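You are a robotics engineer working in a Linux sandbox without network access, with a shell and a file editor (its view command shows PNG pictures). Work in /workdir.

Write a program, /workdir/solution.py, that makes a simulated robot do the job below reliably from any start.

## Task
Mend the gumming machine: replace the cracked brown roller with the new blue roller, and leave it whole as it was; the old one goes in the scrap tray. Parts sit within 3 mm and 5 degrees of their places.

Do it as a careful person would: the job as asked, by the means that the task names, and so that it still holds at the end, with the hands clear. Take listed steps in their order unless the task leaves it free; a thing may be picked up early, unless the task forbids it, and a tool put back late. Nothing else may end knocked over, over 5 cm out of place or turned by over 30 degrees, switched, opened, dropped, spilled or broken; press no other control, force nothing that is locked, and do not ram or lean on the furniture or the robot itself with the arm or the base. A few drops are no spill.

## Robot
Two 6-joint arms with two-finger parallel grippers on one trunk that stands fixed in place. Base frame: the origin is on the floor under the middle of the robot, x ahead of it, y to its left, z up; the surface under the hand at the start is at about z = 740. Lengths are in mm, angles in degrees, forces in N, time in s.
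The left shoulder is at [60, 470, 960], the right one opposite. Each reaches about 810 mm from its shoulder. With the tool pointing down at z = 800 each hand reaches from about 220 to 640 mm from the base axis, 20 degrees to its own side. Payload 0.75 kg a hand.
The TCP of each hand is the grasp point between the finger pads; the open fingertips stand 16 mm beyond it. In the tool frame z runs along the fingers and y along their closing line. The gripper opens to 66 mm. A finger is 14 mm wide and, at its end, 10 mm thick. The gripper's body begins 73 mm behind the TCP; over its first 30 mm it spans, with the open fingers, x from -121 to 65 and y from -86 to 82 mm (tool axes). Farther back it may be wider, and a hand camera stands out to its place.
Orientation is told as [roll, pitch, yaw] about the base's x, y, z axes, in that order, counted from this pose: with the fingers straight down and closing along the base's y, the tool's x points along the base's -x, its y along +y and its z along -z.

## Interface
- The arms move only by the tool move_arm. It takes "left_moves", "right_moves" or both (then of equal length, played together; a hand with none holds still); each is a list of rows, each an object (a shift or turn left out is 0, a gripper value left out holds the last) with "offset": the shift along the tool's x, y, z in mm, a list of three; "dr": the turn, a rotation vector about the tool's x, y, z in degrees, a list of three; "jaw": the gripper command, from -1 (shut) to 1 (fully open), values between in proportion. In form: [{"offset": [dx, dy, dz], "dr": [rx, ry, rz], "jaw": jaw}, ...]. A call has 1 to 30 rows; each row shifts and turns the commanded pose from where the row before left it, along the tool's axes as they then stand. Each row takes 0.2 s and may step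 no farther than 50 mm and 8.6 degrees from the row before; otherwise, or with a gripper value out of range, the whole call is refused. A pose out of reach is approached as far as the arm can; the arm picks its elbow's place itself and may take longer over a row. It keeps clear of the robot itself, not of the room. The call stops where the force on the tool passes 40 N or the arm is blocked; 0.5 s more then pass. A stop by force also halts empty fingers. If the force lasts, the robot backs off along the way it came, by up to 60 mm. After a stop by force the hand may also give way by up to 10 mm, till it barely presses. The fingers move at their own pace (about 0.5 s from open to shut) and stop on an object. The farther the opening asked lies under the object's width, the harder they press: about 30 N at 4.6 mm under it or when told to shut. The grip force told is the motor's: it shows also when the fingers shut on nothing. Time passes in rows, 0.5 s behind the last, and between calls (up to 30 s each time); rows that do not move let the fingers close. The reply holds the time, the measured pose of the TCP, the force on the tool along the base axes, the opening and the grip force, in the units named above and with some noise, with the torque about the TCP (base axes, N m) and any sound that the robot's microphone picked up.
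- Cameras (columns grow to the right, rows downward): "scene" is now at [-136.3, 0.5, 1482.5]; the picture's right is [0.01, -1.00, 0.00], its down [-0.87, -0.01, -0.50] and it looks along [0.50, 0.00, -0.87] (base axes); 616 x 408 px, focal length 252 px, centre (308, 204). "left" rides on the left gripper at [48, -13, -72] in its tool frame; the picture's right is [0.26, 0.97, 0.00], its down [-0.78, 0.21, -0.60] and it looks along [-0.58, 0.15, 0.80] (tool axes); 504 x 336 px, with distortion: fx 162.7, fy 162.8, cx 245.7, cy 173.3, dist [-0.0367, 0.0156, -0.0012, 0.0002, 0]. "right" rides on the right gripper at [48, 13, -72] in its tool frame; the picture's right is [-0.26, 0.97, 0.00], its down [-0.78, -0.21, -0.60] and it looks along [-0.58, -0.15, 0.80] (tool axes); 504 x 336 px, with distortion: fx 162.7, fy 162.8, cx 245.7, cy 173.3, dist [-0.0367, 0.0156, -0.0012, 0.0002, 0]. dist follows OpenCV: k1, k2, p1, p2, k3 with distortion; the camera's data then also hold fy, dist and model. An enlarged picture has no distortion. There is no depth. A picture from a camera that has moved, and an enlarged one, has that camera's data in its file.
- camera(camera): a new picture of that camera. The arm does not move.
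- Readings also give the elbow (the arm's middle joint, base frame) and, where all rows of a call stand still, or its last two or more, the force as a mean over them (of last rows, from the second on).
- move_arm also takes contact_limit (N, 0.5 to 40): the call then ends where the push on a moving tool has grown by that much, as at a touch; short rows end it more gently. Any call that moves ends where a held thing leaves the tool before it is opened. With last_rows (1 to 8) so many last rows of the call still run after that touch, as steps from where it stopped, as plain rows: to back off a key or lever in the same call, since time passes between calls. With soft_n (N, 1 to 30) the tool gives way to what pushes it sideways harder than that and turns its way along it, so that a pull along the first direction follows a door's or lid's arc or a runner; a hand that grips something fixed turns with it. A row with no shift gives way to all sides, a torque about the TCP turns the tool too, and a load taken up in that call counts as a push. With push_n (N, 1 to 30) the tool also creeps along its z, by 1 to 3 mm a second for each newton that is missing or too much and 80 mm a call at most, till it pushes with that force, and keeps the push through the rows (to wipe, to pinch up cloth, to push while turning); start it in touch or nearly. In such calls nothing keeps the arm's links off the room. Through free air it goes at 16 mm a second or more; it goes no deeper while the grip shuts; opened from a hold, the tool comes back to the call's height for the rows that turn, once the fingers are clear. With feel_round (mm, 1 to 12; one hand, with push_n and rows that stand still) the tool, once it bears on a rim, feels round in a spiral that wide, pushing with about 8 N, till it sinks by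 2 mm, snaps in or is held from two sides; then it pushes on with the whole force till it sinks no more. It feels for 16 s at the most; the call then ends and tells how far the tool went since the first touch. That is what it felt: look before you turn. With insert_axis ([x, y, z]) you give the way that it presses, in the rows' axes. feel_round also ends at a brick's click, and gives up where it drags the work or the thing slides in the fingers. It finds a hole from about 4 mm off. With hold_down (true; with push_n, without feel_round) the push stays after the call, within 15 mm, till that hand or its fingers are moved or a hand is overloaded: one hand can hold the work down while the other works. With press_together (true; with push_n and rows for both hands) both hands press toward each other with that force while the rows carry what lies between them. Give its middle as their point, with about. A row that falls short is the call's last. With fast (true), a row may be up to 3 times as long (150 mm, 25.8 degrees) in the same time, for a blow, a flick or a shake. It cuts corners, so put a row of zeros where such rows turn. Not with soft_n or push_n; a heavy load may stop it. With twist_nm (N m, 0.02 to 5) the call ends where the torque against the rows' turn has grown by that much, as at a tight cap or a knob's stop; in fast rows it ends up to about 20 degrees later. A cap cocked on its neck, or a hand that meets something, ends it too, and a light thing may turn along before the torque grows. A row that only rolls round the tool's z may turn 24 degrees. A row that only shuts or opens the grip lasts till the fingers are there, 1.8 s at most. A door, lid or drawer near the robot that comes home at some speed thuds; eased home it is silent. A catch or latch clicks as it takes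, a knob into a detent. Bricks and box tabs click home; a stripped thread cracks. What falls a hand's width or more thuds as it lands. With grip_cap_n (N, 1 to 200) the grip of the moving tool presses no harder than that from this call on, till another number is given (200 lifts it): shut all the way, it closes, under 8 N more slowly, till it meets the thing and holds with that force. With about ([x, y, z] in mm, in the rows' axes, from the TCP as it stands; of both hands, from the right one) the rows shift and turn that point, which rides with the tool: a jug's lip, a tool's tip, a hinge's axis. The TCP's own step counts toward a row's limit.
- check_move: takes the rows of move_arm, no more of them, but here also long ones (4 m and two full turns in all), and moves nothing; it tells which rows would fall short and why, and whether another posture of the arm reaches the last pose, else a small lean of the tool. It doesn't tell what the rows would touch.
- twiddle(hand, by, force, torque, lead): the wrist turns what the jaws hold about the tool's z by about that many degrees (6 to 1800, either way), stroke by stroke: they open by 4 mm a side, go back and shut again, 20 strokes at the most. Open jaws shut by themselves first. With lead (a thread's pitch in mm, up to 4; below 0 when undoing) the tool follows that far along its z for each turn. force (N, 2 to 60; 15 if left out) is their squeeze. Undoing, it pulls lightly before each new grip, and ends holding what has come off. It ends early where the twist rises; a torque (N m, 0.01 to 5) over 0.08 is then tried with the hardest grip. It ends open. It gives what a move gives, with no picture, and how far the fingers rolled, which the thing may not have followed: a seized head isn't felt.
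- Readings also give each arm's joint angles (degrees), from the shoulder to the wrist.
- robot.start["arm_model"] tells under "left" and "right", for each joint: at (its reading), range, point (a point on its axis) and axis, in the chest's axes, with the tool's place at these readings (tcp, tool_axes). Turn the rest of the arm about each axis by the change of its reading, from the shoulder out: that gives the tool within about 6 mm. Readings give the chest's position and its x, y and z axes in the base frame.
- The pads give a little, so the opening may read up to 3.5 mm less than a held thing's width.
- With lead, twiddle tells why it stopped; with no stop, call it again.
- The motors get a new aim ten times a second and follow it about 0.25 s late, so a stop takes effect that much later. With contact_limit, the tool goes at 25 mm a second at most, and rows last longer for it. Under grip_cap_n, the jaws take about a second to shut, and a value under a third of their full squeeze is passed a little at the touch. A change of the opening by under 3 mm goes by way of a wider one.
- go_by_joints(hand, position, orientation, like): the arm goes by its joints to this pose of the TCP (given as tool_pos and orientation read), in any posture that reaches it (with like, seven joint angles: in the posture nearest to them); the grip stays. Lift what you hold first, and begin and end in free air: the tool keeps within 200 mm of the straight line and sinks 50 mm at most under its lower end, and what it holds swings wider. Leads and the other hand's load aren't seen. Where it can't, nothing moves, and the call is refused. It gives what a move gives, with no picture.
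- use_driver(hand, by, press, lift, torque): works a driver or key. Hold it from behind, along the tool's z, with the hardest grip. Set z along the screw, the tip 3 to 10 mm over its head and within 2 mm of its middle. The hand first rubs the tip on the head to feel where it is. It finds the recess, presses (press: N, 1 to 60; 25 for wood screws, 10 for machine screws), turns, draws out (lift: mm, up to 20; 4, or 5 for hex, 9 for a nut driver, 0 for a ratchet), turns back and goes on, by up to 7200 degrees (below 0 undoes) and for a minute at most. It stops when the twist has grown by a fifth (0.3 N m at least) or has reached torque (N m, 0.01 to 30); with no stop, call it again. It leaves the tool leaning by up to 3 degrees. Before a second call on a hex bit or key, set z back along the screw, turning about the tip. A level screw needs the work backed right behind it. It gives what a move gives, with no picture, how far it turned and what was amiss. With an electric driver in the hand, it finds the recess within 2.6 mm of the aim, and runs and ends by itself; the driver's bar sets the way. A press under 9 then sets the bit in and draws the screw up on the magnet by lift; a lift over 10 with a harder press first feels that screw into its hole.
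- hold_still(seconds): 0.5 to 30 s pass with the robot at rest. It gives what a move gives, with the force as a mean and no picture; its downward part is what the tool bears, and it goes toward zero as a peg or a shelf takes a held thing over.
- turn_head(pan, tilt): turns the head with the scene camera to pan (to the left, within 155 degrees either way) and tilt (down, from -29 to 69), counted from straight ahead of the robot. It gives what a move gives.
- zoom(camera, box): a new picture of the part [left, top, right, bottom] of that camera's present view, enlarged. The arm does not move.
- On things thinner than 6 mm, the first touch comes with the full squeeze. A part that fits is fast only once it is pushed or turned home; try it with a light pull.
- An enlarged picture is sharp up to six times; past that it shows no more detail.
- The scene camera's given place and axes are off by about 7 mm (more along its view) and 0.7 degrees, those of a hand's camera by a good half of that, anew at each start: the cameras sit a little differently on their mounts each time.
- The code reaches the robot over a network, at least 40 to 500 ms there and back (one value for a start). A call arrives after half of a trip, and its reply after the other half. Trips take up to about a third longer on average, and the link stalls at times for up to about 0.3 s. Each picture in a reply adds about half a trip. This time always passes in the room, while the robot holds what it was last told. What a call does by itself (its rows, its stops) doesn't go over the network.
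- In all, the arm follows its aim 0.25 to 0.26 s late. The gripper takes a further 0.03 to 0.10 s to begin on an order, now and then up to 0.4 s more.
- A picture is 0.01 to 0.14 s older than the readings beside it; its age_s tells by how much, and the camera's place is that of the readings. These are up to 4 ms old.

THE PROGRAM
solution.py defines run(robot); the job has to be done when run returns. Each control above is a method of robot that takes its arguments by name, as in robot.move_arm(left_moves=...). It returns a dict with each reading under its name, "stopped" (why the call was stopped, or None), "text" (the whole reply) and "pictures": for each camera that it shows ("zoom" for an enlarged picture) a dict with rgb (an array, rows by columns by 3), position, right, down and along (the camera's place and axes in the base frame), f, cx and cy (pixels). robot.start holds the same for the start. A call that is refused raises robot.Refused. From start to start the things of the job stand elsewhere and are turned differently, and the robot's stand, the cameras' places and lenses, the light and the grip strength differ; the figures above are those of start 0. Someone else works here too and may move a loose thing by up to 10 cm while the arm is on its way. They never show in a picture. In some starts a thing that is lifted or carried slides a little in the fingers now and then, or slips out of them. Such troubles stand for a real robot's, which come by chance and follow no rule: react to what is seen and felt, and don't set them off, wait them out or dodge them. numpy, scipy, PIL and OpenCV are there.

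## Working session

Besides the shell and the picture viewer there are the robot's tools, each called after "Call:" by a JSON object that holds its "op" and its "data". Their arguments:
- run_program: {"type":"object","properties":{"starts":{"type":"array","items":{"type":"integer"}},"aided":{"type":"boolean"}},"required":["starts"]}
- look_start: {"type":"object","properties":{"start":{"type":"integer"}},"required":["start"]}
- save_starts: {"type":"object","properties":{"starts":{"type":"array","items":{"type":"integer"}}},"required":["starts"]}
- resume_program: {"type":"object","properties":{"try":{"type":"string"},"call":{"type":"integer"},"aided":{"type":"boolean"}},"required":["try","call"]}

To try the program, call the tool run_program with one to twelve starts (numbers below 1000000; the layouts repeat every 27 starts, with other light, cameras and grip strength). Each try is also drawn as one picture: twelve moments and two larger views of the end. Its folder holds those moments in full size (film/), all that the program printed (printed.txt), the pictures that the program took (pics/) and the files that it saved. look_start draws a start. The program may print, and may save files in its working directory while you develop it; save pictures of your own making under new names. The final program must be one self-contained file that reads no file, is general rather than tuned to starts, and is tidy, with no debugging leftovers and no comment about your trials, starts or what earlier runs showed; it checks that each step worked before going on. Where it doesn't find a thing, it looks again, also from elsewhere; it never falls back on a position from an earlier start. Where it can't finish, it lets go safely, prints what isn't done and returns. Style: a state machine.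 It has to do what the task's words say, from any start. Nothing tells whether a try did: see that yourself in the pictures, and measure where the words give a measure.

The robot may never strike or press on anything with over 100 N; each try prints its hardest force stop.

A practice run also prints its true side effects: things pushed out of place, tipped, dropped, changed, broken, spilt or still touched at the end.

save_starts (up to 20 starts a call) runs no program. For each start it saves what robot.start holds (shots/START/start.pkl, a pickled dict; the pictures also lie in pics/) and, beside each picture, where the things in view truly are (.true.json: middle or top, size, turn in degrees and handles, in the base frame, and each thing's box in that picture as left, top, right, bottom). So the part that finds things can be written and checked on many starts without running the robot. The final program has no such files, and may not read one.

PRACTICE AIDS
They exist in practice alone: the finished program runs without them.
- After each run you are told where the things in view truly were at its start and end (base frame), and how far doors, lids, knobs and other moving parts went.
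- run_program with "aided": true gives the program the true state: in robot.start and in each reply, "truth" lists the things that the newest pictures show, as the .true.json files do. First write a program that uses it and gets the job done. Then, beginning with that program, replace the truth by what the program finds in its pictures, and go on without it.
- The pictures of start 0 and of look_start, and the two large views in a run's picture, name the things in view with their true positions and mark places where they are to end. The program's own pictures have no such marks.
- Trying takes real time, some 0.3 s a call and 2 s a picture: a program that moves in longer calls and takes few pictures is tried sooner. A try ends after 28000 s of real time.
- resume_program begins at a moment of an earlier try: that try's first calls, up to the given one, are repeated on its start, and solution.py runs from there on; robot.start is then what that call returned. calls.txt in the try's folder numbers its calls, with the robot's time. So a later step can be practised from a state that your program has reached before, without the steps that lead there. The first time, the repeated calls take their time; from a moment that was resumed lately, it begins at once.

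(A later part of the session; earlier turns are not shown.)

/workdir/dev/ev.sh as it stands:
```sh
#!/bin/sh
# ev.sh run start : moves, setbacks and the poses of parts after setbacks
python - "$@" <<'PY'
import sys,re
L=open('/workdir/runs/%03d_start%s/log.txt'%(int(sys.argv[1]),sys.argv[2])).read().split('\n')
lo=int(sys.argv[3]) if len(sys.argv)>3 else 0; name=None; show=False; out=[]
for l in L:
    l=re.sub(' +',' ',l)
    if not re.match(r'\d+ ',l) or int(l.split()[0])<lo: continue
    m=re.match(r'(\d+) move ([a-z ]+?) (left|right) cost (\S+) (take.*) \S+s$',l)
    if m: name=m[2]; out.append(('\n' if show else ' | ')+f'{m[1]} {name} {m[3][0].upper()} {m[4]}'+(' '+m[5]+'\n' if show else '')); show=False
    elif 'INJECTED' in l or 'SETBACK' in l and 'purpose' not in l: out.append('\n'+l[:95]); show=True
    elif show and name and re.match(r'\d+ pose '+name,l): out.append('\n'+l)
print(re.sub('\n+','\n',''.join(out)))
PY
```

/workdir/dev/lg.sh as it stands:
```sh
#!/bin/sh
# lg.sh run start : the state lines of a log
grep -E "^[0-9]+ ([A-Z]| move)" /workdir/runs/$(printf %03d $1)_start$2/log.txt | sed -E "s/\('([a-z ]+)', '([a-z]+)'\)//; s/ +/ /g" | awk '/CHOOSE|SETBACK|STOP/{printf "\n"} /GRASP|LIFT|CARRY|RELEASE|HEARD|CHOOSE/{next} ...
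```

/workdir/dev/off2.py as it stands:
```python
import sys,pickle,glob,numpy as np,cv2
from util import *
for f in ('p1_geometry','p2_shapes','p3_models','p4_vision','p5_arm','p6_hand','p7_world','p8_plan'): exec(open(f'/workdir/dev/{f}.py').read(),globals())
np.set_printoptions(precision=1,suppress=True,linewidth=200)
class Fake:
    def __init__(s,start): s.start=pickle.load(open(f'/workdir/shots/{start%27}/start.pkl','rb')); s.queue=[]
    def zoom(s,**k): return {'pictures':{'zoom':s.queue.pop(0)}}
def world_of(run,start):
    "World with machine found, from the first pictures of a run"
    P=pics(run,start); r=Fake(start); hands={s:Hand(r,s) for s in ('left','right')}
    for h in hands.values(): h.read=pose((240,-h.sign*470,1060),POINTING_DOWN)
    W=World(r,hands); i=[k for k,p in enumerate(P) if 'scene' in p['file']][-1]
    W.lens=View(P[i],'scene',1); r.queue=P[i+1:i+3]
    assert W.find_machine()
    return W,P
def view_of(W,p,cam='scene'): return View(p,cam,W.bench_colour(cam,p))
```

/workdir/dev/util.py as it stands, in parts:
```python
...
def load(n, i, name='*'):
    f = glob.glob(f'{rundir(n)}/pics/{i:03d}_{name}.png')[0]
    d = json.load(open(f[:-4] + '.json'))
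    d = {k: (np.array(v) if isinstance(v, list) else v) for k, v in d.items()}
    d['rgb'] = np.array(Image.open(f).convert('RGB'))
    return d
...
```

```bash
cd /workdir/dev; cat p8_plan.py; cat devlog.py; cat inject.py
```

```text
# ---------------------------------------------------------------- choosing hands, grips and places

CRUISE = BENCH + 190        # the tool's height when it goes across
MARGINS = (2, 4, 8, 12, 16)
LOOKING_WIDTH = 50          # the least opening at which a hand's camera sees enough between the fingers
FINGER_END = grid((-7, 8), [0], [15.7])

# The hand takes the part, turned by `taken`, with the tool at `grip` on it, and brings it to `place`.
# Its fingers come and go at `opening`.
Move = namedtuple('Move', 'cost name hand grip taken place opening')


def cruising(tools):
    return shifted(tools, Z * np.maximum(CRUISE - tools[..., 2, 3:], 0))


def backed_off(tool, distance):
    """A pose so far from a grip on the way by which the open fingers come and go."""
    return shifted(tool, unit(Z - tool[:3, 1] * tool[2, 1]) * distance)


def grip_on(lean, slide, dip):
    """The tool's pose on a part: closing along the part's x, leaning along its y, the fingertips so far past its middle."""
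    R = turn(X * lean) @ turn(Z * 90) @ POINTING_DOWN
    return pose((0, slide - (R @ (3, 0, 8))[1], -dip - (FINGER_END @ R[2]).min()), R)


def grips_for(name, tight):
    """The grips on a part, their costs, and the turns that leave the part the same."""
    part, leans = PARTS[name], (-16, -8, 0, 8, 16, 23, 30, 37, 44)
    flips = [pose(R=turn(Z * flip)) for flip in (0, 180)]
    on_edge = (-64, 64) if tight and part.kind == 'pipe' else ()
    rolls = [pose(R=turn(Y * roll)) @ flip for roll in (0, -12, 12, -24, 24, *on_edge) for flip in flips]
    if part.kind == 'cap':
        steep = (-38, 52) if tight else ()
        ways = [(pose(Z * 4), 0, 0), (pose(Z * 4), -4, 2), (pose(Z * 4), 4, 2), (pose(Z * 4, turn(Z * 90)), 0, 3), (pose(R=turn(Y * 90)), 0, 3)]
        grips = [(way @ pose(R=turn(X * quarter)) @ flip @ grip_on(lean, slide, 2.5), cost + 8 * (lean in steep))
                 for way, slide, cost in ways[:None if tight else 1]
                 for quarter in (0, 90, 180, 270) for lean in (-46, -34, -25, *leans, *steep) for flip in flips]
    else:
        slides = (0, 12, 25, 40, 55, 70)[:4 + tight * (2 if part.kind == 'pipe' else 1)]
        dips = ((6.5, 4) if part.kind == 'pipe' else (16, 11, 5))[:None if tight else -1]
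        grips = [(grip_on(lean, slide, dip), (slide / 30) ** 2 * (part.weight + 0.5) + 0.25 * (dips[0] - dip))
                 for lean in leans for slide in np.unique(np.outer(BOTH, slides)) for dip in dips]
    if part.kind == 'pipe':
        grips = [(roll @ grip, cost) for grip, cost in grips for roll in rolls]
    return *map(np.array, zip(*grips)), np.array(rolls if part.kind == 'roller' else [np.eye(4)])


def gripper_points(hand, name, opening):
    """Points on the fingertips, on the rest of the fingers and on the gripper's body, as it opens and shuts on a part."""
    def fingers(z, x0, x1, inner, outer, count):
        return grid((x0, x1), np.outer(BOTH, np.linspace(PARTS[name].width / 2 + inner, opening / 2 + outer, count)).ravel(), [z])
    tips = np.vstack([fingers(15.7, -7, 8, 0, 4, 2), fingers(2, -7, 11, 0, 10, 3)])
    shanks = np.vstack([fingers(-14, -13, 14, 3, 15, 3), fingers(-34, -17, 18, 6, 26, 4), fingers(-54, -22, 22, 9, 39, 5)])
    body = np.vstack([grid((-28, -9, 9, 28), np.linspace(-86, 86, 11), [-73]), grid((-28, 28), (-86, 0, 86), [-102]),
                      grid(np.linspace(-121, -45, 6), (-24, -8, 8, 24), [-80]), grid([-121], (-24, 24), [-135]),
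                      grid((42, 66), hand.sign * 13 + np.array([-11, 11]), (-68, -90)), grid((-35, 35), (-35, 35), (-150, -220))])
    return tips, shanks, body


class Planner:
    """Finds ways to move one part among the other things, which are mapped as heights over the bench.
    It leaves room for the moves booked for other parts, and can reckon without one of the things, or from another start.
    Where room is tight, it opens the fingers less, comes nearer to things and makes do with worse grips."""

    def __init__(self, world, name, booked, without=None, tight=False, start=None):
        self.world, self.name, self.hands = world, name, list(world.hands.values())
        self.opening, self.clearances = PARTS[name].width + (9 if tight else 20), (1.5, 1.5, 3.5) if tight else (3.5, 3.5, 6)
        self.others, self.earlier = [move for other, move in booked.items() if move and other != name], booked.get(name)
        things = [(other, T) for other, T in world.poses.items() if other not in (name, without) and not world.covers(other, name)]
        self.heights = np.maximum(world.clutter, height_map(things + [(move.name, move.place) for move in self.others]))
        self.widened = np.stack([cv2.dilate(self.heights, disc(margin)) for margin in MARGINS], -1)
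        self.grips, grip_costs, self.turns = grips_for(name, tight)
        holder = world.holder()
        if holder and holder.held == name and start is None:
            self.grips, grip_costs = np.vstack([self.grips, [inv(holder.grip)]]), np.r_[grip_costs, 1000]
            self.taking = np.full((2, len(self.turns), len(self.grips)), np.inf)
            self.taking[self.hands.index(holder), 0, -1] = 0
        else:
            start = world.poses[name] if start is None else start
            self.taking = np.array([self.costs(hand, start[None])[0] for hand in self.hands]) + grip_costs
        self.finishing = np.array([self.costs(hand, world.goal(name)[None])[0].min(0) for hand in self.hands]) + grip_costs
        if kind_of(name) == 'cap':      # The fingertips must stay clear of the post, on which its block comes to lie.
            self.finishing[:, [apply(grip, FINGER_END)[:, 2].min() < -1.5 for grip in self.grips]] = np.inf

    def crowding(self, hand, tools):
        """For each pose: how near the gripper comes to other things (inf if too near). Fingertips may graze the bench."""
        cost = np.zeros(len(tools))
        for points, raised, least, ample in zip(gripper_points(hand, self.name, self.opening), (4, 0, 0), self.clearances, (10, 12, 16)):
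            alive = np.isfinite(cost)
            placed = points @ tools[alive, :3, :3].transpose(0, 2, 1) + tools[alive, None, :3, 3] + Z * raised
            room = np.minimum(placed[..., 2:] - BENCH - self.widened[cell_of(placed)], MARGINS).max(2).min(1)
            cost[alive] += np.where(room < least, np.inf, 5 * ramp(room, ample, least) ** 2)
        return cost

    def costs(self, hand, poses, wanted=True):
        """The cost of each pose of the part, turn of it and wanted grip on it."""
        tools = poses[:, None, None] @ self.turns[:, None] @ self.grips
        tried = wanted & (tools[..., 2, 2] < -0.6) & (np.linalg.norm(hand.wrist(tools), axis=-1) < 620)
        costs, tools = np.full(tried.shape, np.inf), tools[tried]
        lean, roll = np.degrees(np.arcsin(np.clip(tools[:, 2, :2].T, -1, 1)))
        cost = 0.02 * np.abs(lean + 8) + 0.07 * np.abs(roll) + np.maximum(hand.strain(tools), 0.5 * hand.strain(cruising(tools)))
        cost[np.isfinite(cost)] += self.crowding(hand, tools[np.isfinite(cost)])
        costs[tried] = cost
        return costs

    def cheapest(self, places, onward=False, wanted=True):
        """The best move with a wanted grip to one of the places, each given with its cost and the cheapest first, or None.
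        With onward, the place must allow for a second move to the part's goal."""
        first, second = np.where(wanted, self.taking.min(1), np.inf), self.finishing
        best, least = Move(np.inf, *[None] * 6), first.min() + (0.5 * second.min() if onward else 0)
        for at in range(0, len(places), 16):
            costs, poses = map(np.array, zip(*places[at:at + 16]))
            if costs[0] + least + 0.8 >= best.cost:
                break
            there = np.array([self.costs(hand, poses, np.isfinite(first[h]) | np.isfinite(second[h])) for h, hand in enumerate(self.hands)])
            if onward:
                costs = costs + 0.5 * (there + second[:, None, None]).min((0, 2, 3))
            total = there + first[:, None, None] + costs[:, None, None]
            h, place, turned, grip = np.unravel_index(np.argmin(total), total.shape)
            if total.min() < best.cost:
                best = Move(total.min(), self.name, self.hands[h], self.grips[grip], self.turns[np.argmin(self.taking[h, :, grip])],
                            poses[place] @ self.turns[turned], self.opening)
        return best if best.hand else None

    def headroom(self):
        """For each cell: how high a thing may stand there without being in the way of the booked moves."""
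        headroom = np.full(self.heights.shape, 1000, np.float32)
        for move in self.others:
            for T in (self.world.poses[move.name] @ move.taken, move.place):
                points = apply(T @ move.grip, np.vstack(gripper_points(move.hand, move.name, move.opening)))
                np.minimum.at(headroom, cell_of(points), points[:, 2] - BENCH - 10)
        return cv2.erode(headroom, disc(8))

    def spots(self):
        """Places to lay the part down for a while, each with its cost, the cheapest first."""
        part, world, headroom = PARTS[self.name], self.world, self.headroom()
        half = SHAPES[self.name].corners.max(0)
        outline = grid((-half[0], half[0]), np.linspace(-half[1], half[1], 3 + int(half[1] // 10)), [0])
        inland = CELL * ndimage.distance_transform_edt(world.bench)
        space = np.minimum(CELL * ndimage.distance_transform_edt((self.heights == 0) & (headroom > 2 * part.foot)), 0.6 * inland)
        middles = apply(world.poses['machine'], grid(np.arange(-210, 40, 10), np.arange(-360, 361, 15), [part.foot]))
        for costs in (self.taking, self.finishing):
            reaches = [np.linalg.norm(middles - hand.shoulder, axis=1) for hand, cost in zip(self.hands, costs) if np.isfinite(cost).any()]
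            middles = middles[np.min(reaches + [np.full(len(middles), np.inf)], 0) < 740]
        spots = []
        for yaw in np.arange(-90, 90, 30 if part.kind == 'cap' else 10):
            margins = space[cell_of(middles[:, None] + outline @ turn(Z * yaw).T)].min(1)
            costs = 5 * ramp(margins, 28, 6) ** 2 + 0.01 * abs(yaw) + 0.004 * np.abs(middles[:, 1] - world.poses['machine'][1, 3])
            costs += 2 * ramp(inland[cell_of(middles)], 130, 40)
            spots += [(cost + 6 * (part.kind == 'roller'), *middle, yaw) for cost, middle in zip(costs[margins > 6], middles[margins > 6])]
        spots.sort()
        kept = set((np.linspace(0, 1, 240) ** 2 * len(spots)).astype(int))
        booked = (*self.earlier.place[:2, 3], yaw_of(self.earlier.place)) if self.earlier else (0, 0, 0)
        spots = [(cost, flat(x, y, z, yaw)) for i, (cost, x, y, z, yaw) in enumerate(spots)
                 if i in kept or np.hypot(x - booked[0], y - booked[1]) < 20 and abs(wrap(yaw - booked[2], 180)) < 1]
        if part.kind == 'cap':
            spots += [(cost + 10, T @ pose(R=turn(X * tilt))) for cost, T in spots[::2] for tilt in (90, -90, 180)]
        if part.kind == 'pipe' and abs(world.poses[self.name][2, 0]) > 0.7:
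            spots += [(cost + 10, T @ pose(Z * 7, turn(Y * side * 40))) for cost, T in spots[::4] for side in BOTH]
        if part.kind == 'roller' and 'rest' in world.poses:
            for x in NOTCHES:
                T = world.poses['rest'] @ pose((x, 0, 3 + 1.5 * part.foot))
                under = cell_of(apply(T, outline))
                if self.widened[under][:, 2].max() < 23 and headroom[under].min() > 3 + 2.5 * part.foot:
                    spots.append((0.0, T))
        return sorted(spots, key=lambda spot: spot[0])

    def straight(self):
        return self.cheapest([(0.0, self.world.goal(self.name))], False, np.isfinite(self.finishing))

    def aside(self):
        return self.cheapest(self.spots(), True)


def attempt(world, name, to_goal, booked, without=None, tight=False, start=None):
    planner = Planner(world, name, booked, without, tight, start)
    return to_goal and planner.straight() or planner.aside()


def detour(world, name):
    """A move after which a part lies so that two more can bring it to its goal, or None."""
    planner, alike = Planner(world, name, {}, None, True), defaultdict(list)
    for cost, T in planner.spots():
        alike[tuple(T[:3, :3].round(1).flat)].append((cost, T))
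    moves = sorted(filter(None, map(planner.cheapest, alike.values())), key=lambda move: move.cost)
    return next((move for move in moves if attempt(world, name, True, {}, None, True, move.place)), None)


def share_out(world, name, booked):
    """Books a move for each part that has one to come; the part named is to be laid aside. If the bookings so far
    leave one without room, the rods get first choice in every order, and the best outcome is kept."""
    task = world.next_part()
    aside = [part for part in PARTS if part == name or world.covers(part, task)]
    parts = [part for part in PARTS if part in aside or not world.done(part)]

    def book(order, booked):
        booked = {part: move for part, move in booked.items() if part in parts}
        for part in order:
            booked[part] = attempt(world, part, part not in aside, booked)
        return booked

    def total(booked):
        return sum(move.cost ** 1.5 if move else 500 for move in booked.values())

    options = [book(parts, booked)] if booked else []
    if not options or not all(options[0].values()):
        first = book([part for part in parts if part == 'brown roller'], {})
        rods = [part for part in parts if part not in first and kind_of(part) != 'cap']
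        options.append(book(parts, min((book(order, first) for order in itertools.permutations(rods)), key=total)))
    return min(options, key=total)


def plan(world, name, to_goal, booked):
    """The next move to get a part to its goal, or else out of the way, or None. The moves to come are kept in `booked`.
    A neighbour that leaves no room is moved first."""
    move = to_goal and Planner(world, name, {}).straight()
    if not move:
        shared = share_out(world, name, booked)
        booked.clear()
        booked.update(shared)
        move = booked[name]
    neighbours = [part for part in world.loose() if part in PARTS and part != name and not world.done(part) and not world.holder()]
    for tight in (False, True):
        move = move or attempt(world, name, to_goal, {}, None, tight)
        for other in neighbours:
            wanted = not move and attempt(world, name, to_goal, {}, other, tight)
            move = move or wanted and attempt(world, other, False, {name: wanted}, None, tight)
    move = move or detour(world, name)
    if move:
        booked.pop(move.name, None)
    return move


import pickle, time, traceback, os
np.set_printoptions(precision=1, suppress=True, linewidth=220)
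_L = open('log.txt', 'w'); _S = dict(n=0, truth={}, draws=0, t=0, log=[], views=[])
def note(*a): print(_S['n'], *a, file=_L, flush=True)
_print = print
class Logged:
    def __init__(s, robot): s.r, s.start, s.Refused = robot, robot.start, robot.Refused
    def __getattr__(s, name):
        def call(**kw):
            r = getattr(s.r, name)(**kw); _S['n'] += 1
            _S['pics'] = _S.get('pics', 0) + (name in ('zoom', 'camera'))
            _S['log'].append((name, kw, {k: v for k, v in r.items() if k not in ('pictures', 'text')}))
            if r.get('truth'): _S['truth'] = r['truth']
            if r.get('stopped'): note('STOP', r['stopped'])
            if r.get('heard'): note('HEARD', r['heard'])
            return r
        return call
def save_fit(fit, tag):
    n = 0; ids = []
    for v in fit.views:
        im = np.clip(v.rgb * [200, 185, 165], 0, 255).astype(np.uint8).copy()
        for e in getattr(fit, 'sets', []):
            if e.view is v:
                for i, (p, r) in enumerate(zip(e.pixel, e.run)):
                    good = fit.quality[n + i] > .12 and abs(fit.miss[n + i]) < 1.5
                    c = (0, 255, 0) if good else (0, 120, 255) if e.hidden[i] else (255, 0, 255)
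                    a, b = (p - .25 * r) * 16, (p + .25 * r) * 16
                    cv2.line(im, tuple(a.astype(int)), tuple(b.astype(int)), c, 1, cv2.LINE_AA, 4)
                n += len(e.pixel)
        cv2.putText(im, tag, (4, 16), 0, .5, (255, 255, 0), 1)
        cv2.imwrite('fit%03d.jpg' % _S['draws'], im[..., ::-1]); ids.append(_S['draws']); _S['draws'] += 1
    return ids
TRUE = {'blue roller': 'new blue roller', 'brown roller': 'cracked brown roller', 'steel roller': 'steel roller', 'pipe': 'gum pipe', 'left cap': 'keeper cap', 'right cap': 'keeper cap', 'tray': 'scrap tray', 'rest': 'roller rest'}
def vs_truth(name, T, M):
    ts = [t for t in _S['truth'] if t['name'] == TRUE.get(name)]
    if not ts or 'M' not in _S: return ''
    p = apply(inv(M), T[:3, 3]) + _S['M']
    t = min(ts, key=lambda t: np.linalg.norm(t['centre'] - p))
    if name == 'tray': return 'err%s' % np.r_[(p - t['centre'])[:2], wrap(yaw_of(T) - yaw_of(M) - t['yaw'], 180)]
    return 'err%s' % np.r_[p - t['centre'], wrap(yaw_of(T) - yaw_of(M) - 90 - t['yaw'], 180)] + (' tilt %d/%d' % (np.degrees(np.arccos(np.clip(T[2, 2], -1, 1))), t['tilt']) if kind_of(name) in ('cap', 'pipe') and (t['tilt'] or T[2, 2] < 0.99) else '')
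_fit_init = Fit.__init__
def _init(self, *a, **k):
    t = time.process_time(); _fit_init(self, *a, **k)
    ids = save_fit(self, '%d %s %s' % (_S['n'], _S.get('state'), self.fitted[0]))
    n = self.fitted[0]
    note('  fit', ids, n, 'sc %.2f' % self.score, ' '.join('%s%.2f/%d' % (k[:3], v, self.count[k]) for k, v in list(self.support.items()) if self.count[k] > 3 and (k in self.fitted or k == 'brass')), 'x', self.x,
         vs_truth(n, self.frames[n], self.frames['machine']) if 'machine' in self.frames else '', '%.1fs' % (time.process_time() - t))
Fit.__init__ = _init
import copy
_look = World.look
def look(self, hand, loose=(), from_afar=False):
    _S.setdefault('looks', []).append(dict(n=_S['n'], pic=_S['pics'], state=_S.get('state'), side=hand.side, loose=tuple(loose), afar=from_afar, poses=dict(self.poses),
        scene_error=self.scene_error, colour=dict(self.colour), hands={s: copy.deepcopy({k: v for k, v in vars(h).items() if k in
        'read opening mount told_mount held grip loads faults sightings'.split()}) for s, h in self.hands.items()}))
    return _look(self, hand, loose, from_afar)
World.look = look
_nudge = Drive.nudge
def nudge(self, goal, share=0.7, gain=0.2):
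    _nudge(self, goal, share, gain); J = _S['job']; M = inv(J.world.poses['machine'])
    T = M @ (self.tool @ self.grip if self.held else self.tool)
    note('   ', 'creep' if gain == 0 else 'nudge', T[:3, 3], 'miss', gap(goal, self.read), 'F', self.force, 'lift %.1f' % self.lift, 'op', self.opening)
Drive.nudge = nudge
def _wrap(name):
    f = getattr(Job, name)
    def g(self):
        _S['state'] = name; m = self.move
        note(name.upper(), (m.name, m.hand.side) if m and name not in ('survey', 'choose') else ''); t = time.process_time()
        try: r = f(self)
        except Setback as e: note('SETBACK', e); raise
        W = self.world; M = inv(W.poses['machine']) if 'machine' in W.poses else None
        if name == 'choose' and r and self.move:
            m = self.move; d = lambda T: np.r_[(M @ T)[:3, 3], yaw_of(T), np.degrees(np.arcsin((M @ T)[:2, 2]))]
            note(' move', m.name, m.hand.side, 'cost %.1f' % m.cost, 'take', d(W.poses[m.name] @ m.taken @ m.grip), 'put', d(m.place @ m.grip), '%.1fs' % (time.process_time() - t))
        if name == 'survey':
            for n, T in W.poses.items():
                if n != 'machine': note('  pose', n, (M @ T)[:3, 3], '%.1f' % yaw_of(T), vs_truth(n, T, W.poses['machine']))
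            _S.setdefault('maps', []).append((dict(W.poses), W.bench.copy(), W.clutter.astype(np.uint16)))
        if name in _S.get('stop', ()): return None
        return r
    g.__name__ = name; setattr(Job, name, g)
for _n in [n for n in 'prepare calibrate survey search choose reach grasp lift carry lay align insert release recover give_up'.split() if hasattr(Job, n)]: _wrap(_n)
def run(robot):
    for t in robot.start.get('truth', []):
        if t['name'] == 'steel roller': _S['M'] = np.array(t['centre']) - [0, 0, 79]
    J = _S['job'] = Job(Logged(robot))
    try: J.run()
    except Exception: note(traceback.format_exc()); print(traceback.format_exc()[-600:])
    finally:
        pickle.dump(dict(log=_S['log'], looks=_S.get('looks'), slids=_S.get('slids'), maps=_S.get('maps', [])[:1], faults={s: h.faults for s, h in J.hands.items()}), open('log.pkl', 'wb'))
        print('calls', _S['n'], 'cpu %.0f' % time.process_time())
_slid = World.slid
def slid(self, name, view):
    Fit.__init__ = _fit_init; T = self.poses[name]
    try: r = _slid(self, name, view)
    finally: Fit.__init__ = _init
    note('SLID' if r else '  not slid', name, (inv(T) @ self.poses[name])[:3, 3], vs_truth(name, self.poses[name], self.poses['machine']))
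    _S.setdefault('slids', []).append(dict(_S['looks'][-1], n=_S['n'], pic=_S['pics'] - 1, poses=dict(self.poses, **{name: T}), name=name, camera=view.camera,
        hands={s: copy.deepcopy({k: v for k, v in vars(h).items() if k in 'read opening mount told_mount held grip loads faults sightings'.split()}) for s, h in self.hands.items()}))
    return r
World.slid = slid
MOST_MOVES, MOST_SETBACKS = 26, 7
_send = Drive.send
def send(self, aims, opening=None):
    J = _S.get('job')
    if J and 'drops' not in _S:
        rng = np.random.default_rng(int(J.robot.start['pictures']['scene']['rgb'].sum()))
        _S['drops'] = {int(k): rng.uniform(0.1, 1) for k in (rng.integers(1, 6), rng.integers(7, 13))}
    if J and _S.get('state') == 'carry' and self.held and J.moves in _S['drops'] and len(aims) > 1:
        k = min(int(_S['drops'].pop(J.moves) * len(aims)), len(aims) - 1)
        _send(self, aims[:k]); _send(self, aims[k:k + 2], min(self.opening + 9, 66)); _send(self, [self.aim] * 2, 0)
        note('INJECTED', self.held, (inv(J.world.poses['machine']) @ self.tool)[:3, 3])
        raise Setback('dropped on purpose')
    _send(self, aims, opening)
Drive.send = send
```

```bash
cd /workdir/dev; ./lg.sh 22 41; echo; grep -n -B14 -A6 STOP /workdir/runs/022_start41/log.txt | cut -c1-220
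```

```text
0 PREPARE | 6 CALIBRATE | 14 SURVEY | 
18 move left cap left cost 3.7 take [ 0. 102. 151.2 -89.8 0. 0. ] put [-138.5 147.4 29.2 -60. 0. 0. ] 9.2s| 18 REACH | 41 INJECTED left cap [-120.7 144.7 192.7]| 
41 SETBACK dropped on purpose| 41 RECOVER | 45 SURVEY | 
48 move right cap right cost 2.3 take [ 0. -103.1 152.2 90.2 -0. 8. ] put [-109.1 -118.4 30.2 60. 4. 6.9] 9.3s| 48 REACH | 69 LAY | 81 SURVEY | 
84 move pipe right cost 5.3 take [ 0. -0.4 124.1 90.2 0. 23. ] put [-129.9 44.6 20.1 100. -3.8 22.6] 8.0s| 84 REACH | 106 LAY | 118 SURVEY | 
121 move steel roller left cost 4.9 take [ -1.3 -0.7 85.2 -89.8 11.5 -16. ] put [-99.5 279.8 31.8 104.7 -4. 15.5] 6.4s| 121 REACH | 156 LAY | 170 SURVEY | 
173 move brown roller right cost 3.7 take [-1.3 12.7 52.2 90.2 11.5 16. ] put [ -33.9 -247.4 28.3 166.2 -15.5 3.8] 0.2s| 173 REACH | 219 LAY | 234 SURVEY | 
238 move blue roller left cost 3.1 take [ 77.9 192.6 20.2 23.9 15.7 6.8] put [ -0.3 -12.7 47.3 -89.8 11.5 -16. ] 0.2s| 238 REACH | 267 ALIGN | 280 INSERT | 316 SURVEY | 
319 move steel roller left cost 4.2 take [-97.8 276.2 31.8 104.8 -4. 15.5] put [ 0. -0.7 85.3 -89.8 -0. -16. ] 0.2s| 319 REACH | 345 ALIGN | 357 INSERT | 392 SURVEY | 
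395 move pipe right cost 2.2 take [-129.3 45.3 20.1 99.7 -3.7 22.7] put [ 0. -0.4 124.1 90.2 0. 23. ] 0.1s| 395 REACH | 419 ALIGN | 428 INSERT | 448 SURVEY | 
451 move left cap left cost 0.2 take [-85.5 134.6 30.2 -70.7 2.6 -7.6] put [ 0. 103.1 152.2 -89.8 -0. -8. ] 0.1s| 451 REACH | 474 ALIGN | 509 INSERT | 522 SURVEY | 
525 move right cap right cost 0.4 take [-108.6 -118.8 30.2 60.4 4. 6.9] put [ 0. -103.1 152.2 90.2 -0. 8. ] 0.1s| 525 REACH | 548 INJECTED right cap [ -53.9 -109. 190.5]| 
548 SETBACK dropped on purpose| 548 RECOVER | 552 SURVEY | 
556 move right cap right cost 23.8 take [ -68.6 -124.5 27.1 82.9 3.6 29.7] put [-142.2 -28.7 27.1 150. -25.6 14.5] 0.7s| 556 REACH | 
559 STOP stopped in row 8 (right hand): the force on the tool passed its limit at 61 N (the readings are from after the stop); the commanded pose is now the measured one| 
559 SETBACK stopped in row 8 (right hand): the force on the tool passed its limit at 61 N (the readings are from after the stop); the commanded pose is now the measured one| 559 RECOVER | 563 SURVEY | 
566 move right cap right cost 23.9 take [ -68.2 -123. 27.1 82.8 2.9 22.8] put [-133.1 -28.2 27.1 150. -19.7 11.3] 0.5s| 566 REACH | 
571 move right cap right cost 22.1 take [ -71.6 -123.4 27.1 88.5 0.8 30. ] put [-142.2 -28.7 27.1 150. -25.6 14.5] 0.5s| 571 REACH | 597 LAY | 613 SURVEY | 
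617 move right cap right cost 3.0 take [-152.3 -21.3 19.8 -30.1 36.9 -20.5] put [ 0. -112.8 151.4 -89.8 0. 46. ] 0.1s| 617 REACH | 642 ALIGN | 648 INSERT | 662 SURVEY | 

743-556   fit [271] right cap sc 0.22 rig0.23/45 x [ 7.2 -1.3 -8.9] err[ 4.4 -0.3  4.  -1.6] tilt 90/89 0.3s
744-556   fit [272] right cap sc 0.30 rig0.31/55 x [ 0.1 -0.7 10.1] err[-2.7  0.3  4.  62.4] tilt 90/89 0.2s
745-556   pose brown roller [ -23.8 -250.5   22. ] 76.1 err[-1.8  0.5  0.  -0. ]
746-556   pose blue roller [-0. -1. 46.] -179.8 err[1. 0. 0. 0.]
747-556   pose steel roller [-0. -1. 79.] -179.8 err[-1.  0.  1.  0.]
748-556   pose pipe [  0.   1. 113.] 0.2 err[0. 0. 0. 0.]
749-556   pose left cap [  0. 105. 134.] 0.2 err[0. 0. 0. 0.]
750-556   pose tray [ -21.2 -250.4    0. ] 76.1 err[-0.2  0.6 -0. ]
751-556   pose rest [-25.6 297.8   0. ] 14.8 err[ -0.6   1.8 -10.   -0.3]
752-556   pose right cap [ -68.9 -127.1   12. ] -7.1 err[ 2.1 -0.1 -3.  82.7] tilt 90/89
753-556 CHOOSE 
754-556  move right cap right cost 23.8 take [ -68.6 -124.5   27.1   82.9    3.6   29.7] put [-142.2  -28.7   27.1  150.   -25.6   14.5] 0.7s
755-556 REACH ('right cap', 'right')
756-558   fit [273] machine sc 0.71 mac0.73/189 pip0.72/64 lef0.75/18 res0.67/57 blu0.71/19 ste0.58/22 bra0.32/11 x [-0.4  0.2 -0.3 -0.1 -0.3 -0.2]  1.4s
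757:559 STOP stopped in row 8 (right hand): the force on the tool passed its limit at 61 N (the readings are from after the stop); the commanded pose is now the measured one
758-559 SETBACK stopped in row 8 (right hand): the force on the tool passed its limit at 61 N (the readings are from after the stop); the commanded pose is now the measured one
759-559 RECOVER ('right cap', 'right')
760-563 SURVEY 
761-566   fit [274] tray sc 0.73 tra0.75/62 x [-0.  -0.   0.1] err[-0.2  0.5  0. ] 0.3s
762-566   fit [275] rest sc 0.76 res0.77/140 x [-0.  0.  0.] err[ -0.6   1.9 -10.   -0.3] 0.5s
763-566   fit [276] right cap sc 0.58 rig0.67/13 x [ 0.2  0.5 -0.1] err[ 2.3  0.4 -3.  82.7] tilt 90/89 0.2s
```

```bash
cd /workdir/runs; for d in 022_start*; do echo $d; grep -E " SLID" $d/log.txt; grep -c "not slid" $d/log.txt; cat $d/printed.txt | cut -c1-150 | head -30; done
```

```text
022_start28
0
carry: dropped on purpose
choose: no way is free to go on with the pipe
choose: no way is free to go on with the pipe
choose: no way is free to go on with the pipe
choose: no way is free to go on with the pipe
choose: no way is free to go on with the pipe
choose: no way is free to go on with the pipe
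Not done: the brown roller, the blue roller, the pipe, the left cap, the right cap
calls 228 cpu 651
022_start40
0
carry: dropped on purpose
search: not found: left cap
search: not found: left cap
search: not found: left cap
search: not found: left cap
search: not found: left cap
search: not found: left cap
Not done: the brown roller, the blue roller, the left cap
calls 231 cpu 172
022_start41
6
carry: dropped on purpose
carry: dropped on purpose
reach: stopped in row 8 (right hand): the force on the tool passed its limit at 61 N (the readings are from after the stop); the commanded pose is now
The machine is whole again with the blue roller in it, and the brown one is in the scrap tray.
calls 665 cpu 242
022_start43
6
carry: dropped on purpose
The machine is whole again with the blue roller in it, and the brown one is in the scrap tray.
calls 619 cpu 214
022_start44
7
carry: dropped on purpose
carry: dropped on purpose
search: not found: right cap
search: not found: right cap
search: not found: right cap
search: not found: right cap
search: not found: right cap
Not done: the left cap, the right cap
calls 1002 cpu 1029
022_start45
7
carry: dropped on purpose
reach: the left cap isn't where it was
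choose: no way is free to go on with the left cap
The machine is whole again with the blue roller in it, and the brown one is in the scrap tray.
calls 652 cpu 268
022_start46
6
carry: dropped on purpose
The machine is whole again with the blue roller in it, and the brown one is in the scrap tray.
calls 542 cpu 213
022_start54
7
carry: dropped on purpose
carry: dropped on purpose
search: not found: left cap
search: not found: left cap
search: not found: left cap
search: not found: left cap
search: not found: left cap
Not done: the left cap, the right cap
calls 654 cpu 338
```

```bash
cd /workdir/dev; cat off3.py a49.py; python - <<'E'
import pickle,numpy as np
np.set_printoptions(precision=1,suppress=True,linewidth=200)
D=pickle.load(open('/workdir/runs/022_start41/log.pkl','rb'))
for i in list(range(555,563))+list(range(565,572)):
    n,kw,r=D['log'][i]
    print(i+1,n,len(kw.get('right_moves',[])),{k:r[k] for k in r if k in('right_tool_pos','right_orientation','right_ft_force','right_opening','right_elbow','right_joint angles','stopped')})
E
sed -n 764,800p /workdir/runs/022_start41/log.txt | cut -c1-200
```

```text
exec(open('/workdir/dev/off2.py').read())
import copy
def load_run(run,s):
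    D=pickle.load(open(f'/workdir/runs/{run:03d}_start{s}/log.pkl','rb'))
    fs=sorted(glob.glob(f'/workdir/runs/{run:03d}_start{s}/pics/*.png'),key=lambda f:int(f.split('/')[-1].split('_')[0]))
    def pic(k):
        f=fs[3+k]
        p={a:(np.array(v) if isinstance(v,list) else v) for a,v in json.load(open(f[:-4]+'.json')).items()}
        p['rgb']=np.array(Image.open(f).convert('RGB')); p['file']=f.split('/')[-1][:-4]; return p
    D['pic']=pic; D['s']=s; D['npics']=len(fs)-3
    return D
def restore(D,L):
    r=Fake(D['s']); hands={k:Hand(r,k) for k in ('left','right')}
    for k,h in hands.items():
        vars(h).update(copy.deepcopy(L['hands'][k])); last=h.sightings.pop()
        loads=h.loads; h.loads=last[1]; h.note(h.forward(last[0]),last[2],last[3]-np.diag([0.25]*3+[0.07]*3)**2); h.loads=loads
    W=World(r,hands); W.lens=View(D['pic'](0),'scene',1); W.scene_error=L['scene_error']; W.poses=dict(L['poses']); W.colour=dict(L['colour'])
    r.queue=[D['pic'](k) for k in range(L['pic'],min(L['pic']+2,D['npics']))]
    return W
def last_fits():
    out=[]; init=Fit.__init__
    def f(self,*a,**k): init(self,*a,**k); out.append(self)
    Fit.__init__=f; return out
exec(open('a42.py').read().split("if __name__")[0])
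def at(run,s,n,turns={}):
    RUNS[s]=run; W=setup(s); M=W.poses['machine']
    for line in open(f'/workdir/runs/{run:03d}_start{s}/log.txt'):
        m=re.match(r'(\d+)   pose ([a-z ]+) \[(.*?)\] (\S+)',line)
        if m and int(m[1])==n: W.poses[m[2]]=flat(*apply(M,np.array(m[3].split(),float)),float(m[4]))
    for k,R in turns.items(): W.poses[k]=W.poses[k]@pose(R=turn(R))
    return W
def desc(W,m):
    M=inv(W.poses['machine']); d=lambda T: np.r_[(M@T)[:3,3],yaw_of(T),np.degrees(np.arcsin((M@T)[:2,2]))]
    return m and '%s %s %.1f op %d take %s put %s up %s'%(m.name,m.hand.side,m.cost,m.opening,d(W.poses[m.name]@m.taken@m.grip),d(m.place@m.grip),m.place[2,:3])
if __name__=='__main__':
  for run,s,n,R in ((21,40,451,X*180),(21,41,463,X*90),(21,41,463,X*-90)):
    W=at(run,s,n,{'left cap':R})
    for tight in (False,True):
        P=Planner(W,'left cap',{},None,tight); print(s,R,tight,P.taking.min((1,2)),np.isfinite(P.taking).sum((1,2)),P.finishing.min(1),len(P.spots()),desc(W,P.straight()),desc(W,P.aside()))
    print({k:(inv(W.poses['machine'])@T)[:3,3] for k,T in W.poses.items()})
556 zoom 0 {'stopped': None}
557 move_arm 21 {'stopped': None, 'right_tool_pos': [383.6, -129.3, 930.9], 'right_orientation': [0.7, -31.3, 82.7], 'right_ft_force': [-4.3, -3.7, 0.1], 'right_opening': 58.7, 'right_joint angles': [37.2, 13.1, 0.0, 104.1, 32.3, 45.0, -65.3], 'right_elbow': [158.3, -395.0, 1240.9]}
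558 zoom 0 {'stopped': None}
559 move_arm 8 {'stopped': 'stopped in row 8 (right hand): the force on the tool passed its limit at 61 N (the readings are from after the stop); the commanded pose is now the measured one', 'right_tool_pos': [385.8, -128.0, 883.0], 'right_orientation': [-0.5, -33.0, 84.7], 'right_ft_force': [-4.6, -3.4, 2.1], 'right_opening': 58.1, 'right_joint angles': [36.7, 17.9, 0.0, 108.1, 40.9, 37.5, -77.3], 'right_elbow': [178.3, -378.5, 1229.2]}
560 move_arm 0 {'stopped': None, 'right_tool_pos': [387.3, -127.7, 883.2], 'right_orientation': [-0.9, -33.1, 84.7], 'right_ft_force': [-0.3, -1.5, 1.5], 'right_opening': 55.9, 'right_joint angles': [36.7, 17.9, 0.0, 108.1, 40.9, 37.1, -77.3], 'right_elbow': [178.3, -378.5, 1229.2]}
561 move_arm 2 {'stopped': None, 'right_tool_pos': [387.4, -127.8, 883.4], 'right_orientation': [-0.8, -33.0, 84.6], 'right_ft_force': [-5.5, -3.8, -0.3], 'right_opening': 55.8, 'right_joint angles': [36.7, 17.9, 0.0, 108.0, 40.6, 37.2, -77.0], 'right_elbow': [178.3, -378.5, 1229.2]}
562 move_arm 2 {'stopped': None, 'right_tool_pos': [386.4, -127.2, 883.7], 'right_orientation': [-0.9, -32.9, 84.9], 'right_ft_force': [-3.4, -3.0, 1.8], 'right_opening': 58.1, 'right_joint angles': [36.9, 17.9, 0.0, 108.0, 40.3, 37.3, -76.8], 'right_elbow': [177.5, -379.2, 1227.6]}
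563 move_arm 4 {'stopped': None, 'right_tool_pos': [385.6, -126.8, 918.3], 'right_orientation': [-1.0, -32.7, 85.2], 'right_ft_force': [0.1, -0.5, -3.9], 'right_opening': 58.4, 'right_joint angles': [37.1, 14.3, 0.0, 105.6, 35.6, 42.0, -71.0], 'right_elbow': [166.3, -390.0, 1235.8]}
566 zoom 0 {'stopped': None}
567 move_arm 21 {'stopped': None, 'right_tool_pos': [390.1, -128.8, 932.6], 'right_orientation': [0.1, -24.5, 83.5], 'right_ft_force': [-5.6, -4.8, -0.9], 'right_opening': 58.4, 'right_joint angles': [38.9, 15.4, 0.0, 97.9, 22.1, 50.9, -56.3], 'right_elbow': [168.9, -386.3, 1231.6]}
568 zoom 0 {'stopped': None}
569 move_arm 8 {'stopped': None, 'right_tool_pos': [392.1, -128.8, 841.2], 'right_orientation': [-0.1, -24.5, 82.9], 'right_ft_force': [-0.2, -1.3, 4.7], 'right_opening': 58.4, 'right_joint angles': [38.8, 24.3, 0.0, 104.0, 28.5, 37.0, -64.8], 'right_elbow': [198.9, -361.2, 1210.3]}
570 move_arm 2 {'stopped': None, 'right_tool_pos': [389.0, -129.9, 839.8], 'right_orientation': [0.8, -24.1, 82.8], 'right_ft_force': [-2.3, -2.0, 1.5], 'right_opening': 58.2, 'right_joint angles': [38.8, 24.4, 0.0, 104.1, 28.5, 37.9, -64.8], 'right_elbow': [198.7, -357.7, 1206.9]}
571 zoom 0 {'stopped': None}
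572 move_arm 6 {'stopped': None, 'right_tool_pos': [384.1, -127.7, 929.5], 'right_orientation': [0.3, -31.6, 89.4], 'right_ft_force': [6.7, 5.9, -1.3], 'right_opening': 58.2, 'right_joint angles': [36.3, 14.8, 0.0, 102.0, 34.1, 48.7, -72.9], 'right_elbow': [168.5, -391.7, 1235.2]}
566   pose brown roller [ -23.8 -250.5   22. ] 76.1 err[-1.8  0.5  0.  -0. ]
566   pose blue roller [-0. -1. 46.] -179.8 err[1. 0. 0. 0.]
566   pose steel roller [-0. -1. 79.] -179.8 err[-1.  0.  1.  0.]
566   pose pipe [  0.   1. 113.] 0.2 err[0. 0. 0. 0.]
566   pose left cap [  0. 105. 134.] 0.2 err[0. 0. 0. 0.]
566   pose tray [ -21.2 -250.5    0. ] 76.2 err[-0.2  0.5  0. ]
566   pose rest [-25.6 297.9   0. ] 14.8 err[ -0.6   1.9 -10.   -0.3]
566   pose right cap [ -68.7 -126.6   12. ] -7.2 err[ 2.3  0.4 -3.  82.7] tilt 90/89
566 CHOOSE 
566  move right cap right cost 23.9 take [ -68.2 -123.    27.1   82.8    2.9   22.8] put [-133.1  -28.2   27.1  150.   -19.7   11.3] 0.5s
566 REACH ('right cap', 'right')
568   fit [277] machine sc 0.70 mac0.72/190 pip0.71/65 lef0.71/21 res0.63/62 blu0.74/17 ste0.67/20 bra0.27/8 x [ 0.1  0.3 -0.2  0.2 -0.4 -0.1]  1.4s
570     nudge [ -67.7 -123.1   96.3] miss [ 0.5 -0.  -0.7 -0.4  0.3  0.1] F [-2.3 -2.   1.5] lift 0.0 op 58.2
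571   fit [278] right cap sc 0.63 mac0.64/199 pip0.84/22 lef0.76/14 res0.55/66 blu0.50/20 ste0.62/8 rig0.69/49 bra0.10/5 x [-0.2 -0.6 -0.   0.1  0.5 -0.1 -3.   0.6  0.   5.6] err[-0.7  1.  -3.  88.3] 
571 CHOOSE 
571  move right cap right cost 22.1 take [ -71.6 -123.4   27.1   88.5    0.8   30. ] put [-142.2  -28.7   27.1  150.   -25.6   14.5] 0.5s
571 REACH ('right cap', 'right')
573   fit [279] machine sc 0.69 mac0.78/183 pip0.64/62 lef0.74/16 res0.57/66 blu0.61/15 ste0.55/23 bra0.24/11 x [-0.1  0.1 -0.  -0.1 -0.2 -0.2]  1.5s
575     nudge [ -72.  -121.8   97.1] miss [-0.3  1.6 -0.1  0.  -0.4 -0.1] F [0.4 1.5 1.2] lift 0.0 op 58.3
576   fit [280] right cap sc 0.62 mac0.62/169 pip0.83/14 lef0.75/16 res0.60/56 blu0.45/20 ste0.34/19 rig0.83/33 bra0.23/9 x [-0.2 -0.2 -0.1  0.   0.3 -0.  -0.2  0.1  0.   1.2] err[-0.9  1.1 -2.9 89.5]
578   fit [281] right cap sc 0.62 mac0.53/142 pip0.80/18 lef0.65/17 res0.65/51 blu0.62/15 ste0.60/3 rig0.72/73 x [ 0.   0.2 -0.2  0.1 -0.2  0.   0.7  0.8  0.1  2.2] err[ -0.2   1.9  -2.8 -88.3] tilt 9
579     nudge [ -72.  -122.7   55.6] miss [-0.8 -0.5  0.1 -0.3 -1.  -1.4] F [-1.7 -2.1  3.1] lift 0.0 op 58.1
580   fit [282] right cap sc 0.60 mac0.49/140 pip0.77/18 lef0.65/17 res0.62/51 blu0.60/16 ste0.48/3 rig0.74/73 bra0.26/3 x [ 0.3 -0.1 -0.  -0.  -0.3 -0.   0.1  0.2  0.   0.1] err[ -0.    2.1  -2.8 -88
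581   fit [283] tray sc 0.53 tra0.56/37 x [ 0.1 -0.6  0.1] err[0.4 0.5 0.1] 0.1s
581   fit [284] rest sc 0.76 res0.77/140 x [ 0. -0.  0.] err[ -0.5   1.8 -10.   -0.3] 0.2s
581 GRASP ('right cap', 'right')
584     nudge [ -70.6 -120.8   38.9] miss [ 0.5  1.6  6.7  0.8 -0.3  0.5] F [-12.8 -10.6  16.4] lift 0.0 op 56.6
585     nudge [ -71.3 -122.    31. ] miss [-0.1  0.4 -1.2  0.2  0.3  0.2] F [-6.6 -3.7  3.6] lift 0.0 op 57.7
586     creep [ -71.2 -121.5   27.1] miss [-0.   0.9 -0.2  0.1  0.   0.3] F [-6.7 -3.7  6.9] lift 0.0 op 57.6
587 LIFT ('right cap', 'right')
588     creep [ -68.2 -126.1   14.7] miss [-0.4 -1.2 -3.6 -0.5  0.2 -0.2] F [-0.1  0.3 -4.1] lift 0.1 op 36.9
589     creep [ -66.9 -125.    18.5] miss [ 0.8 -0.  -2.3 -0.6  0.1 -0.1] F [-1.4 -0.6 -3.9] lift 1.3 op 36.9
590     creep [ -66.9 -125.2   21.5] miss [ 0.9 -0.2 -2.8 -0.6  0.2  0.2] F [-0.6 -1.4 -4.4] lift 1.5 op 36.9
591     creep [ -66.6 -125.3   23. ] miss [ 1.2 -0.2 -1.3 -0.7  0.4  0.1] F [-2.2 -1.4 -4.9] lift 2.3 op 36.9
592     creep [ -64.9 -125.    25.2] miss [ 3.   0.   1.  -0.1  0.6  0.1] F [-3.4 -1.9 -1.7] lift 1.7 op 36.9
593 CARRY ('right cap', 'right')
596   fit [285] right cap sc 0.72 res0.65/56 rig0.79/74 x [ 0.1 -0.  -0.1 -0.4 -0.   0.1  0.4 -3.8 -0.2  2.5  0.  -0.1] err[ -2.2   0.9  -0.6 -60.3] tilt 88/90 0.4s
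```

```bash
cd /workdir/runs/022_start41; ls | grep -v "^fit"; ls film; ls pics | sed -n '1,3p;$p'; sed -n 550,572p calls.txt | cut -c1-160
```

```text
calls.txt
film
film.png
log.pkl
log.txt
pics
printed.txt
solution.py
00_0s.png
01_42s.png
02_84s.png
03_145s.png
04_191s.png
05_267s.png
06_331s.png
07_459s.png
08_568s.png
09_778s.png
10_915s.png
11_1063s.png
000_left.json
000_left.png
000_right.json
715_zoom.png
550 865.5 s move_arm
551 866.6 s move_arm
552 868.2 s move_arm
553 872.4 s move_arm
554 872.6 s zoom
555 873.1 s zoom
556 874.6 s zoom
557 892.8 s move_arm
558 893.0 s zoom
559 897.2 s move_arm
560 898.3 s move_arm
561 899.4 s move_arm
562 901.0 s move_arm
563 902.5 s move_arm
564 907.6 s move_arm
565 907.8 s zoom
566 908.3 s zoom
567 915.1 s move_arm
568 915.3 s zoom
569 919.4 s move_arm
570 920.5 s move_arm
571 920.8 s zoom
572 925.3 s move_arm
```

```bash
cd /workdir/dev; ./ev.sh 22 28; echo; grep -E "^1[01][0-9] " /workdir/runs/022_start28/log.txt | tail -42 | cut -c1-190; cat fs.py
```

```text
 | 18 left cap L 3.6 | 52 right cap R 2.0 | 90 pipe L 5.0
114 INJECTED pipe [-68.2 -3.9 190.4]
121 pose pipe [ 10.8 -16.8 99.4] 30.4 err[ 36.8 -11.8 -39.6 28.3] tilt 47/0
121 pipe L 13.3 take [ 0.5 15.1 126.1 -38. -24.6 -23.8] put [-149.9 -3.6 20.1 -90. -0. -30. ]
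 | 126 pipe L 25.6
131 SETBACK no way is free to go on with the pipe
137 pose pipe [ 11.4 -15.2 98.7] 29.7 err[ 37.4 -10.2 -40.3 27.6] tilt 47/0
137 pipe L 14.2 take [ 1.4 17.1 125. -38.8 -24.8 -24.2] put [-149.9 -3.6 20.1 -90. -0. -30. ]
 | 141 pipe L 11.7
143 SETBACK no way is free to go on with the pipe
149 pose pipe [ 10.8 -17.4 99.4] 31.4 err[ 36.8 -12.4 -39.6 29.3] tilt 47/0
149 pipe L 13.3 take [ 0.1 14. 126.5 -36.9 -24.3 -23.4] put [-149.9 -3.6 20.1 -90. -0. -30. ]
 | 152 pipe L 19.1 | 157 pipe L 24.0
161 SETBACK no way is free to go on with the pipe
167 pose pipe [ 11.2 -11.3 98.7] 29.7 err[ 37.2 -6.3 -40.3 27.6] tilt 47/0
167 pipe L 14.0 take [ 1.2 21.1 125. -38.7 -24.8 -24.2] put [-149.9 -3.6 20.1 -90. -0. -30. ]
 | 172 pipe L 12.7 | 177 pipe R 13.8 | 183 pipe L 10.5 | 192 pipe L 20.2
196 SETBACK no way is free to go on with the pipe
202 pose pipe [ 12.7 -18.3 98.7] 29.7 err[ 37.7 -13.3 -40.3 27.7] tilt 47/0
202 pipe L 13.5 take [ 2.7 14. 125.1 -38.9 -24.8 -24. ] put [-149.9 -3.6 20.1 -90. -0. -30. ]
 | 207 pipe L 22.7
212 SETBACK no way is free to go on with the pipe
218 pose pipe [12.1 -3.1 98.9] 27.6 err[ 37.1 1.9 -40.1 25.5] tilt 47/0
218 pipe L 14.6 take [ 3. 30.3 124.1 -41.5 -25.4 -24.8] put [-149.9 -3.6 20.1 -90. -0. -30. ]
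 | 222 pipe L 13.9
225 SETBACK no way is free to go on with the pipe

100     nudge [ -1.2  11.  128.1] miss [-1.2  0.8 -0.   0.4 -0.5  0.2] F [-3.1  3.3  0.8] lift 0.0 op 37.9
101     nudge [  0.2  11.  127.7] miss [ 0.2  0.8 -0.3  0.5 -0.9  0.5] F [0.1 0.1 0. ] lift 0.0 op 37.9
102     nudge [  0.5  10.4 127.5] miss [ 0.5  0.1 -0.6  0.2 -1.   0.4] F [ 3.2 -4.5  1.1] lift 0.0 op 37.9
103     creep [ -0.2   9.9 123.9] miss [-0.2 -0.3  0.8 -0.  -0.9  0.3] F [ 1.5 -1.5  2.8] lift 0.0 op 37.9
104 LIFT ('pipe', 'left')
105     creep [  1.2   0.  119.2] miss [-0.2 -0.1  0.3  0.4  0.3 -0.1] F [-6.3  7.  -0.8] lift 0.5 op 16.7
106     creep [  1.    0.  120.1] miss [-0.4 -0.1 -5.1  0.4  0.4 -0. ] F [ 2.  -1.6 -5.7] lift 0.1 op 16.7
107     creep [  1.8  -0.7 128.5] miss [ 0.4 -0.8  2.3 -0.  -0.1 -0.1] F [ 3.2 -3.9 -3. ] lift 1.9 op 16.7
108     creep [  1.    0.2 131.6] miss [-0.4  0.1 -2.9  0.2  0.2 -0.1] F [-1.1  1.  -4. ] lift 0.2 op 16.7
109     creep [  1.7  -0.5 137.9] miss [ 0.3 -0.6  0.3  0.2  0.2  0. ] F [-0.7  1.6 -3.1] lift 1.1 op 16.7
110     creep [  1.7  -1.3 145.6] miss [ 0.2 -1.4  1.6 -0.2 -0.1  0. ] F [ 8.1 -8.3 -1.3] lift 0.5 op 16.7
111 CARRY ('pipe', 'left')
114 INJECTED pipe [-68.2  -3.9 190.4]
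114 SETBACK dropped on purpose
114 RECOVER ('pipe', 'left')
118 SURVEY 
import sys,glob,cv2,numpy as np
from util import tile
run,start,cols,scale=int(sys.argv[1]),sys.argv[2],int(sys.argv[3]),float(sys.argv[4])
d=f'/workdir/runs/{run:03d}_start{start}'; ims=[]
for a in sys.argv[5:]:
    if a[0]=='p': fs=glob.glob(f'{d}/pics/{int(a[1:]):03d}_*.png')
    elif '-' in a: fs=[f'{d}/fit{i:03d}.jpg' for i in range(int(a.split('-')[0]),int(a.split('-')[1])+1)]
    else: fs=[f'{d}/fit{int(a):03d}.jpg']
    for f in fs:
        im=cv2.imread(f)
        if im is None: continue
        im=cv2.resize(im[...,::-1],(int(504*scale),int(334*scale)),interpolation=cv2.INTER_AREA if scale<1 else cv2.INTER_CUBIC)
        cv2.putText(im,f.split('/')[-1][:6],(4,im.shape[0]-5),0,.45,(0,255,255),1); ims.append(im)
tile(ims,cols)
```

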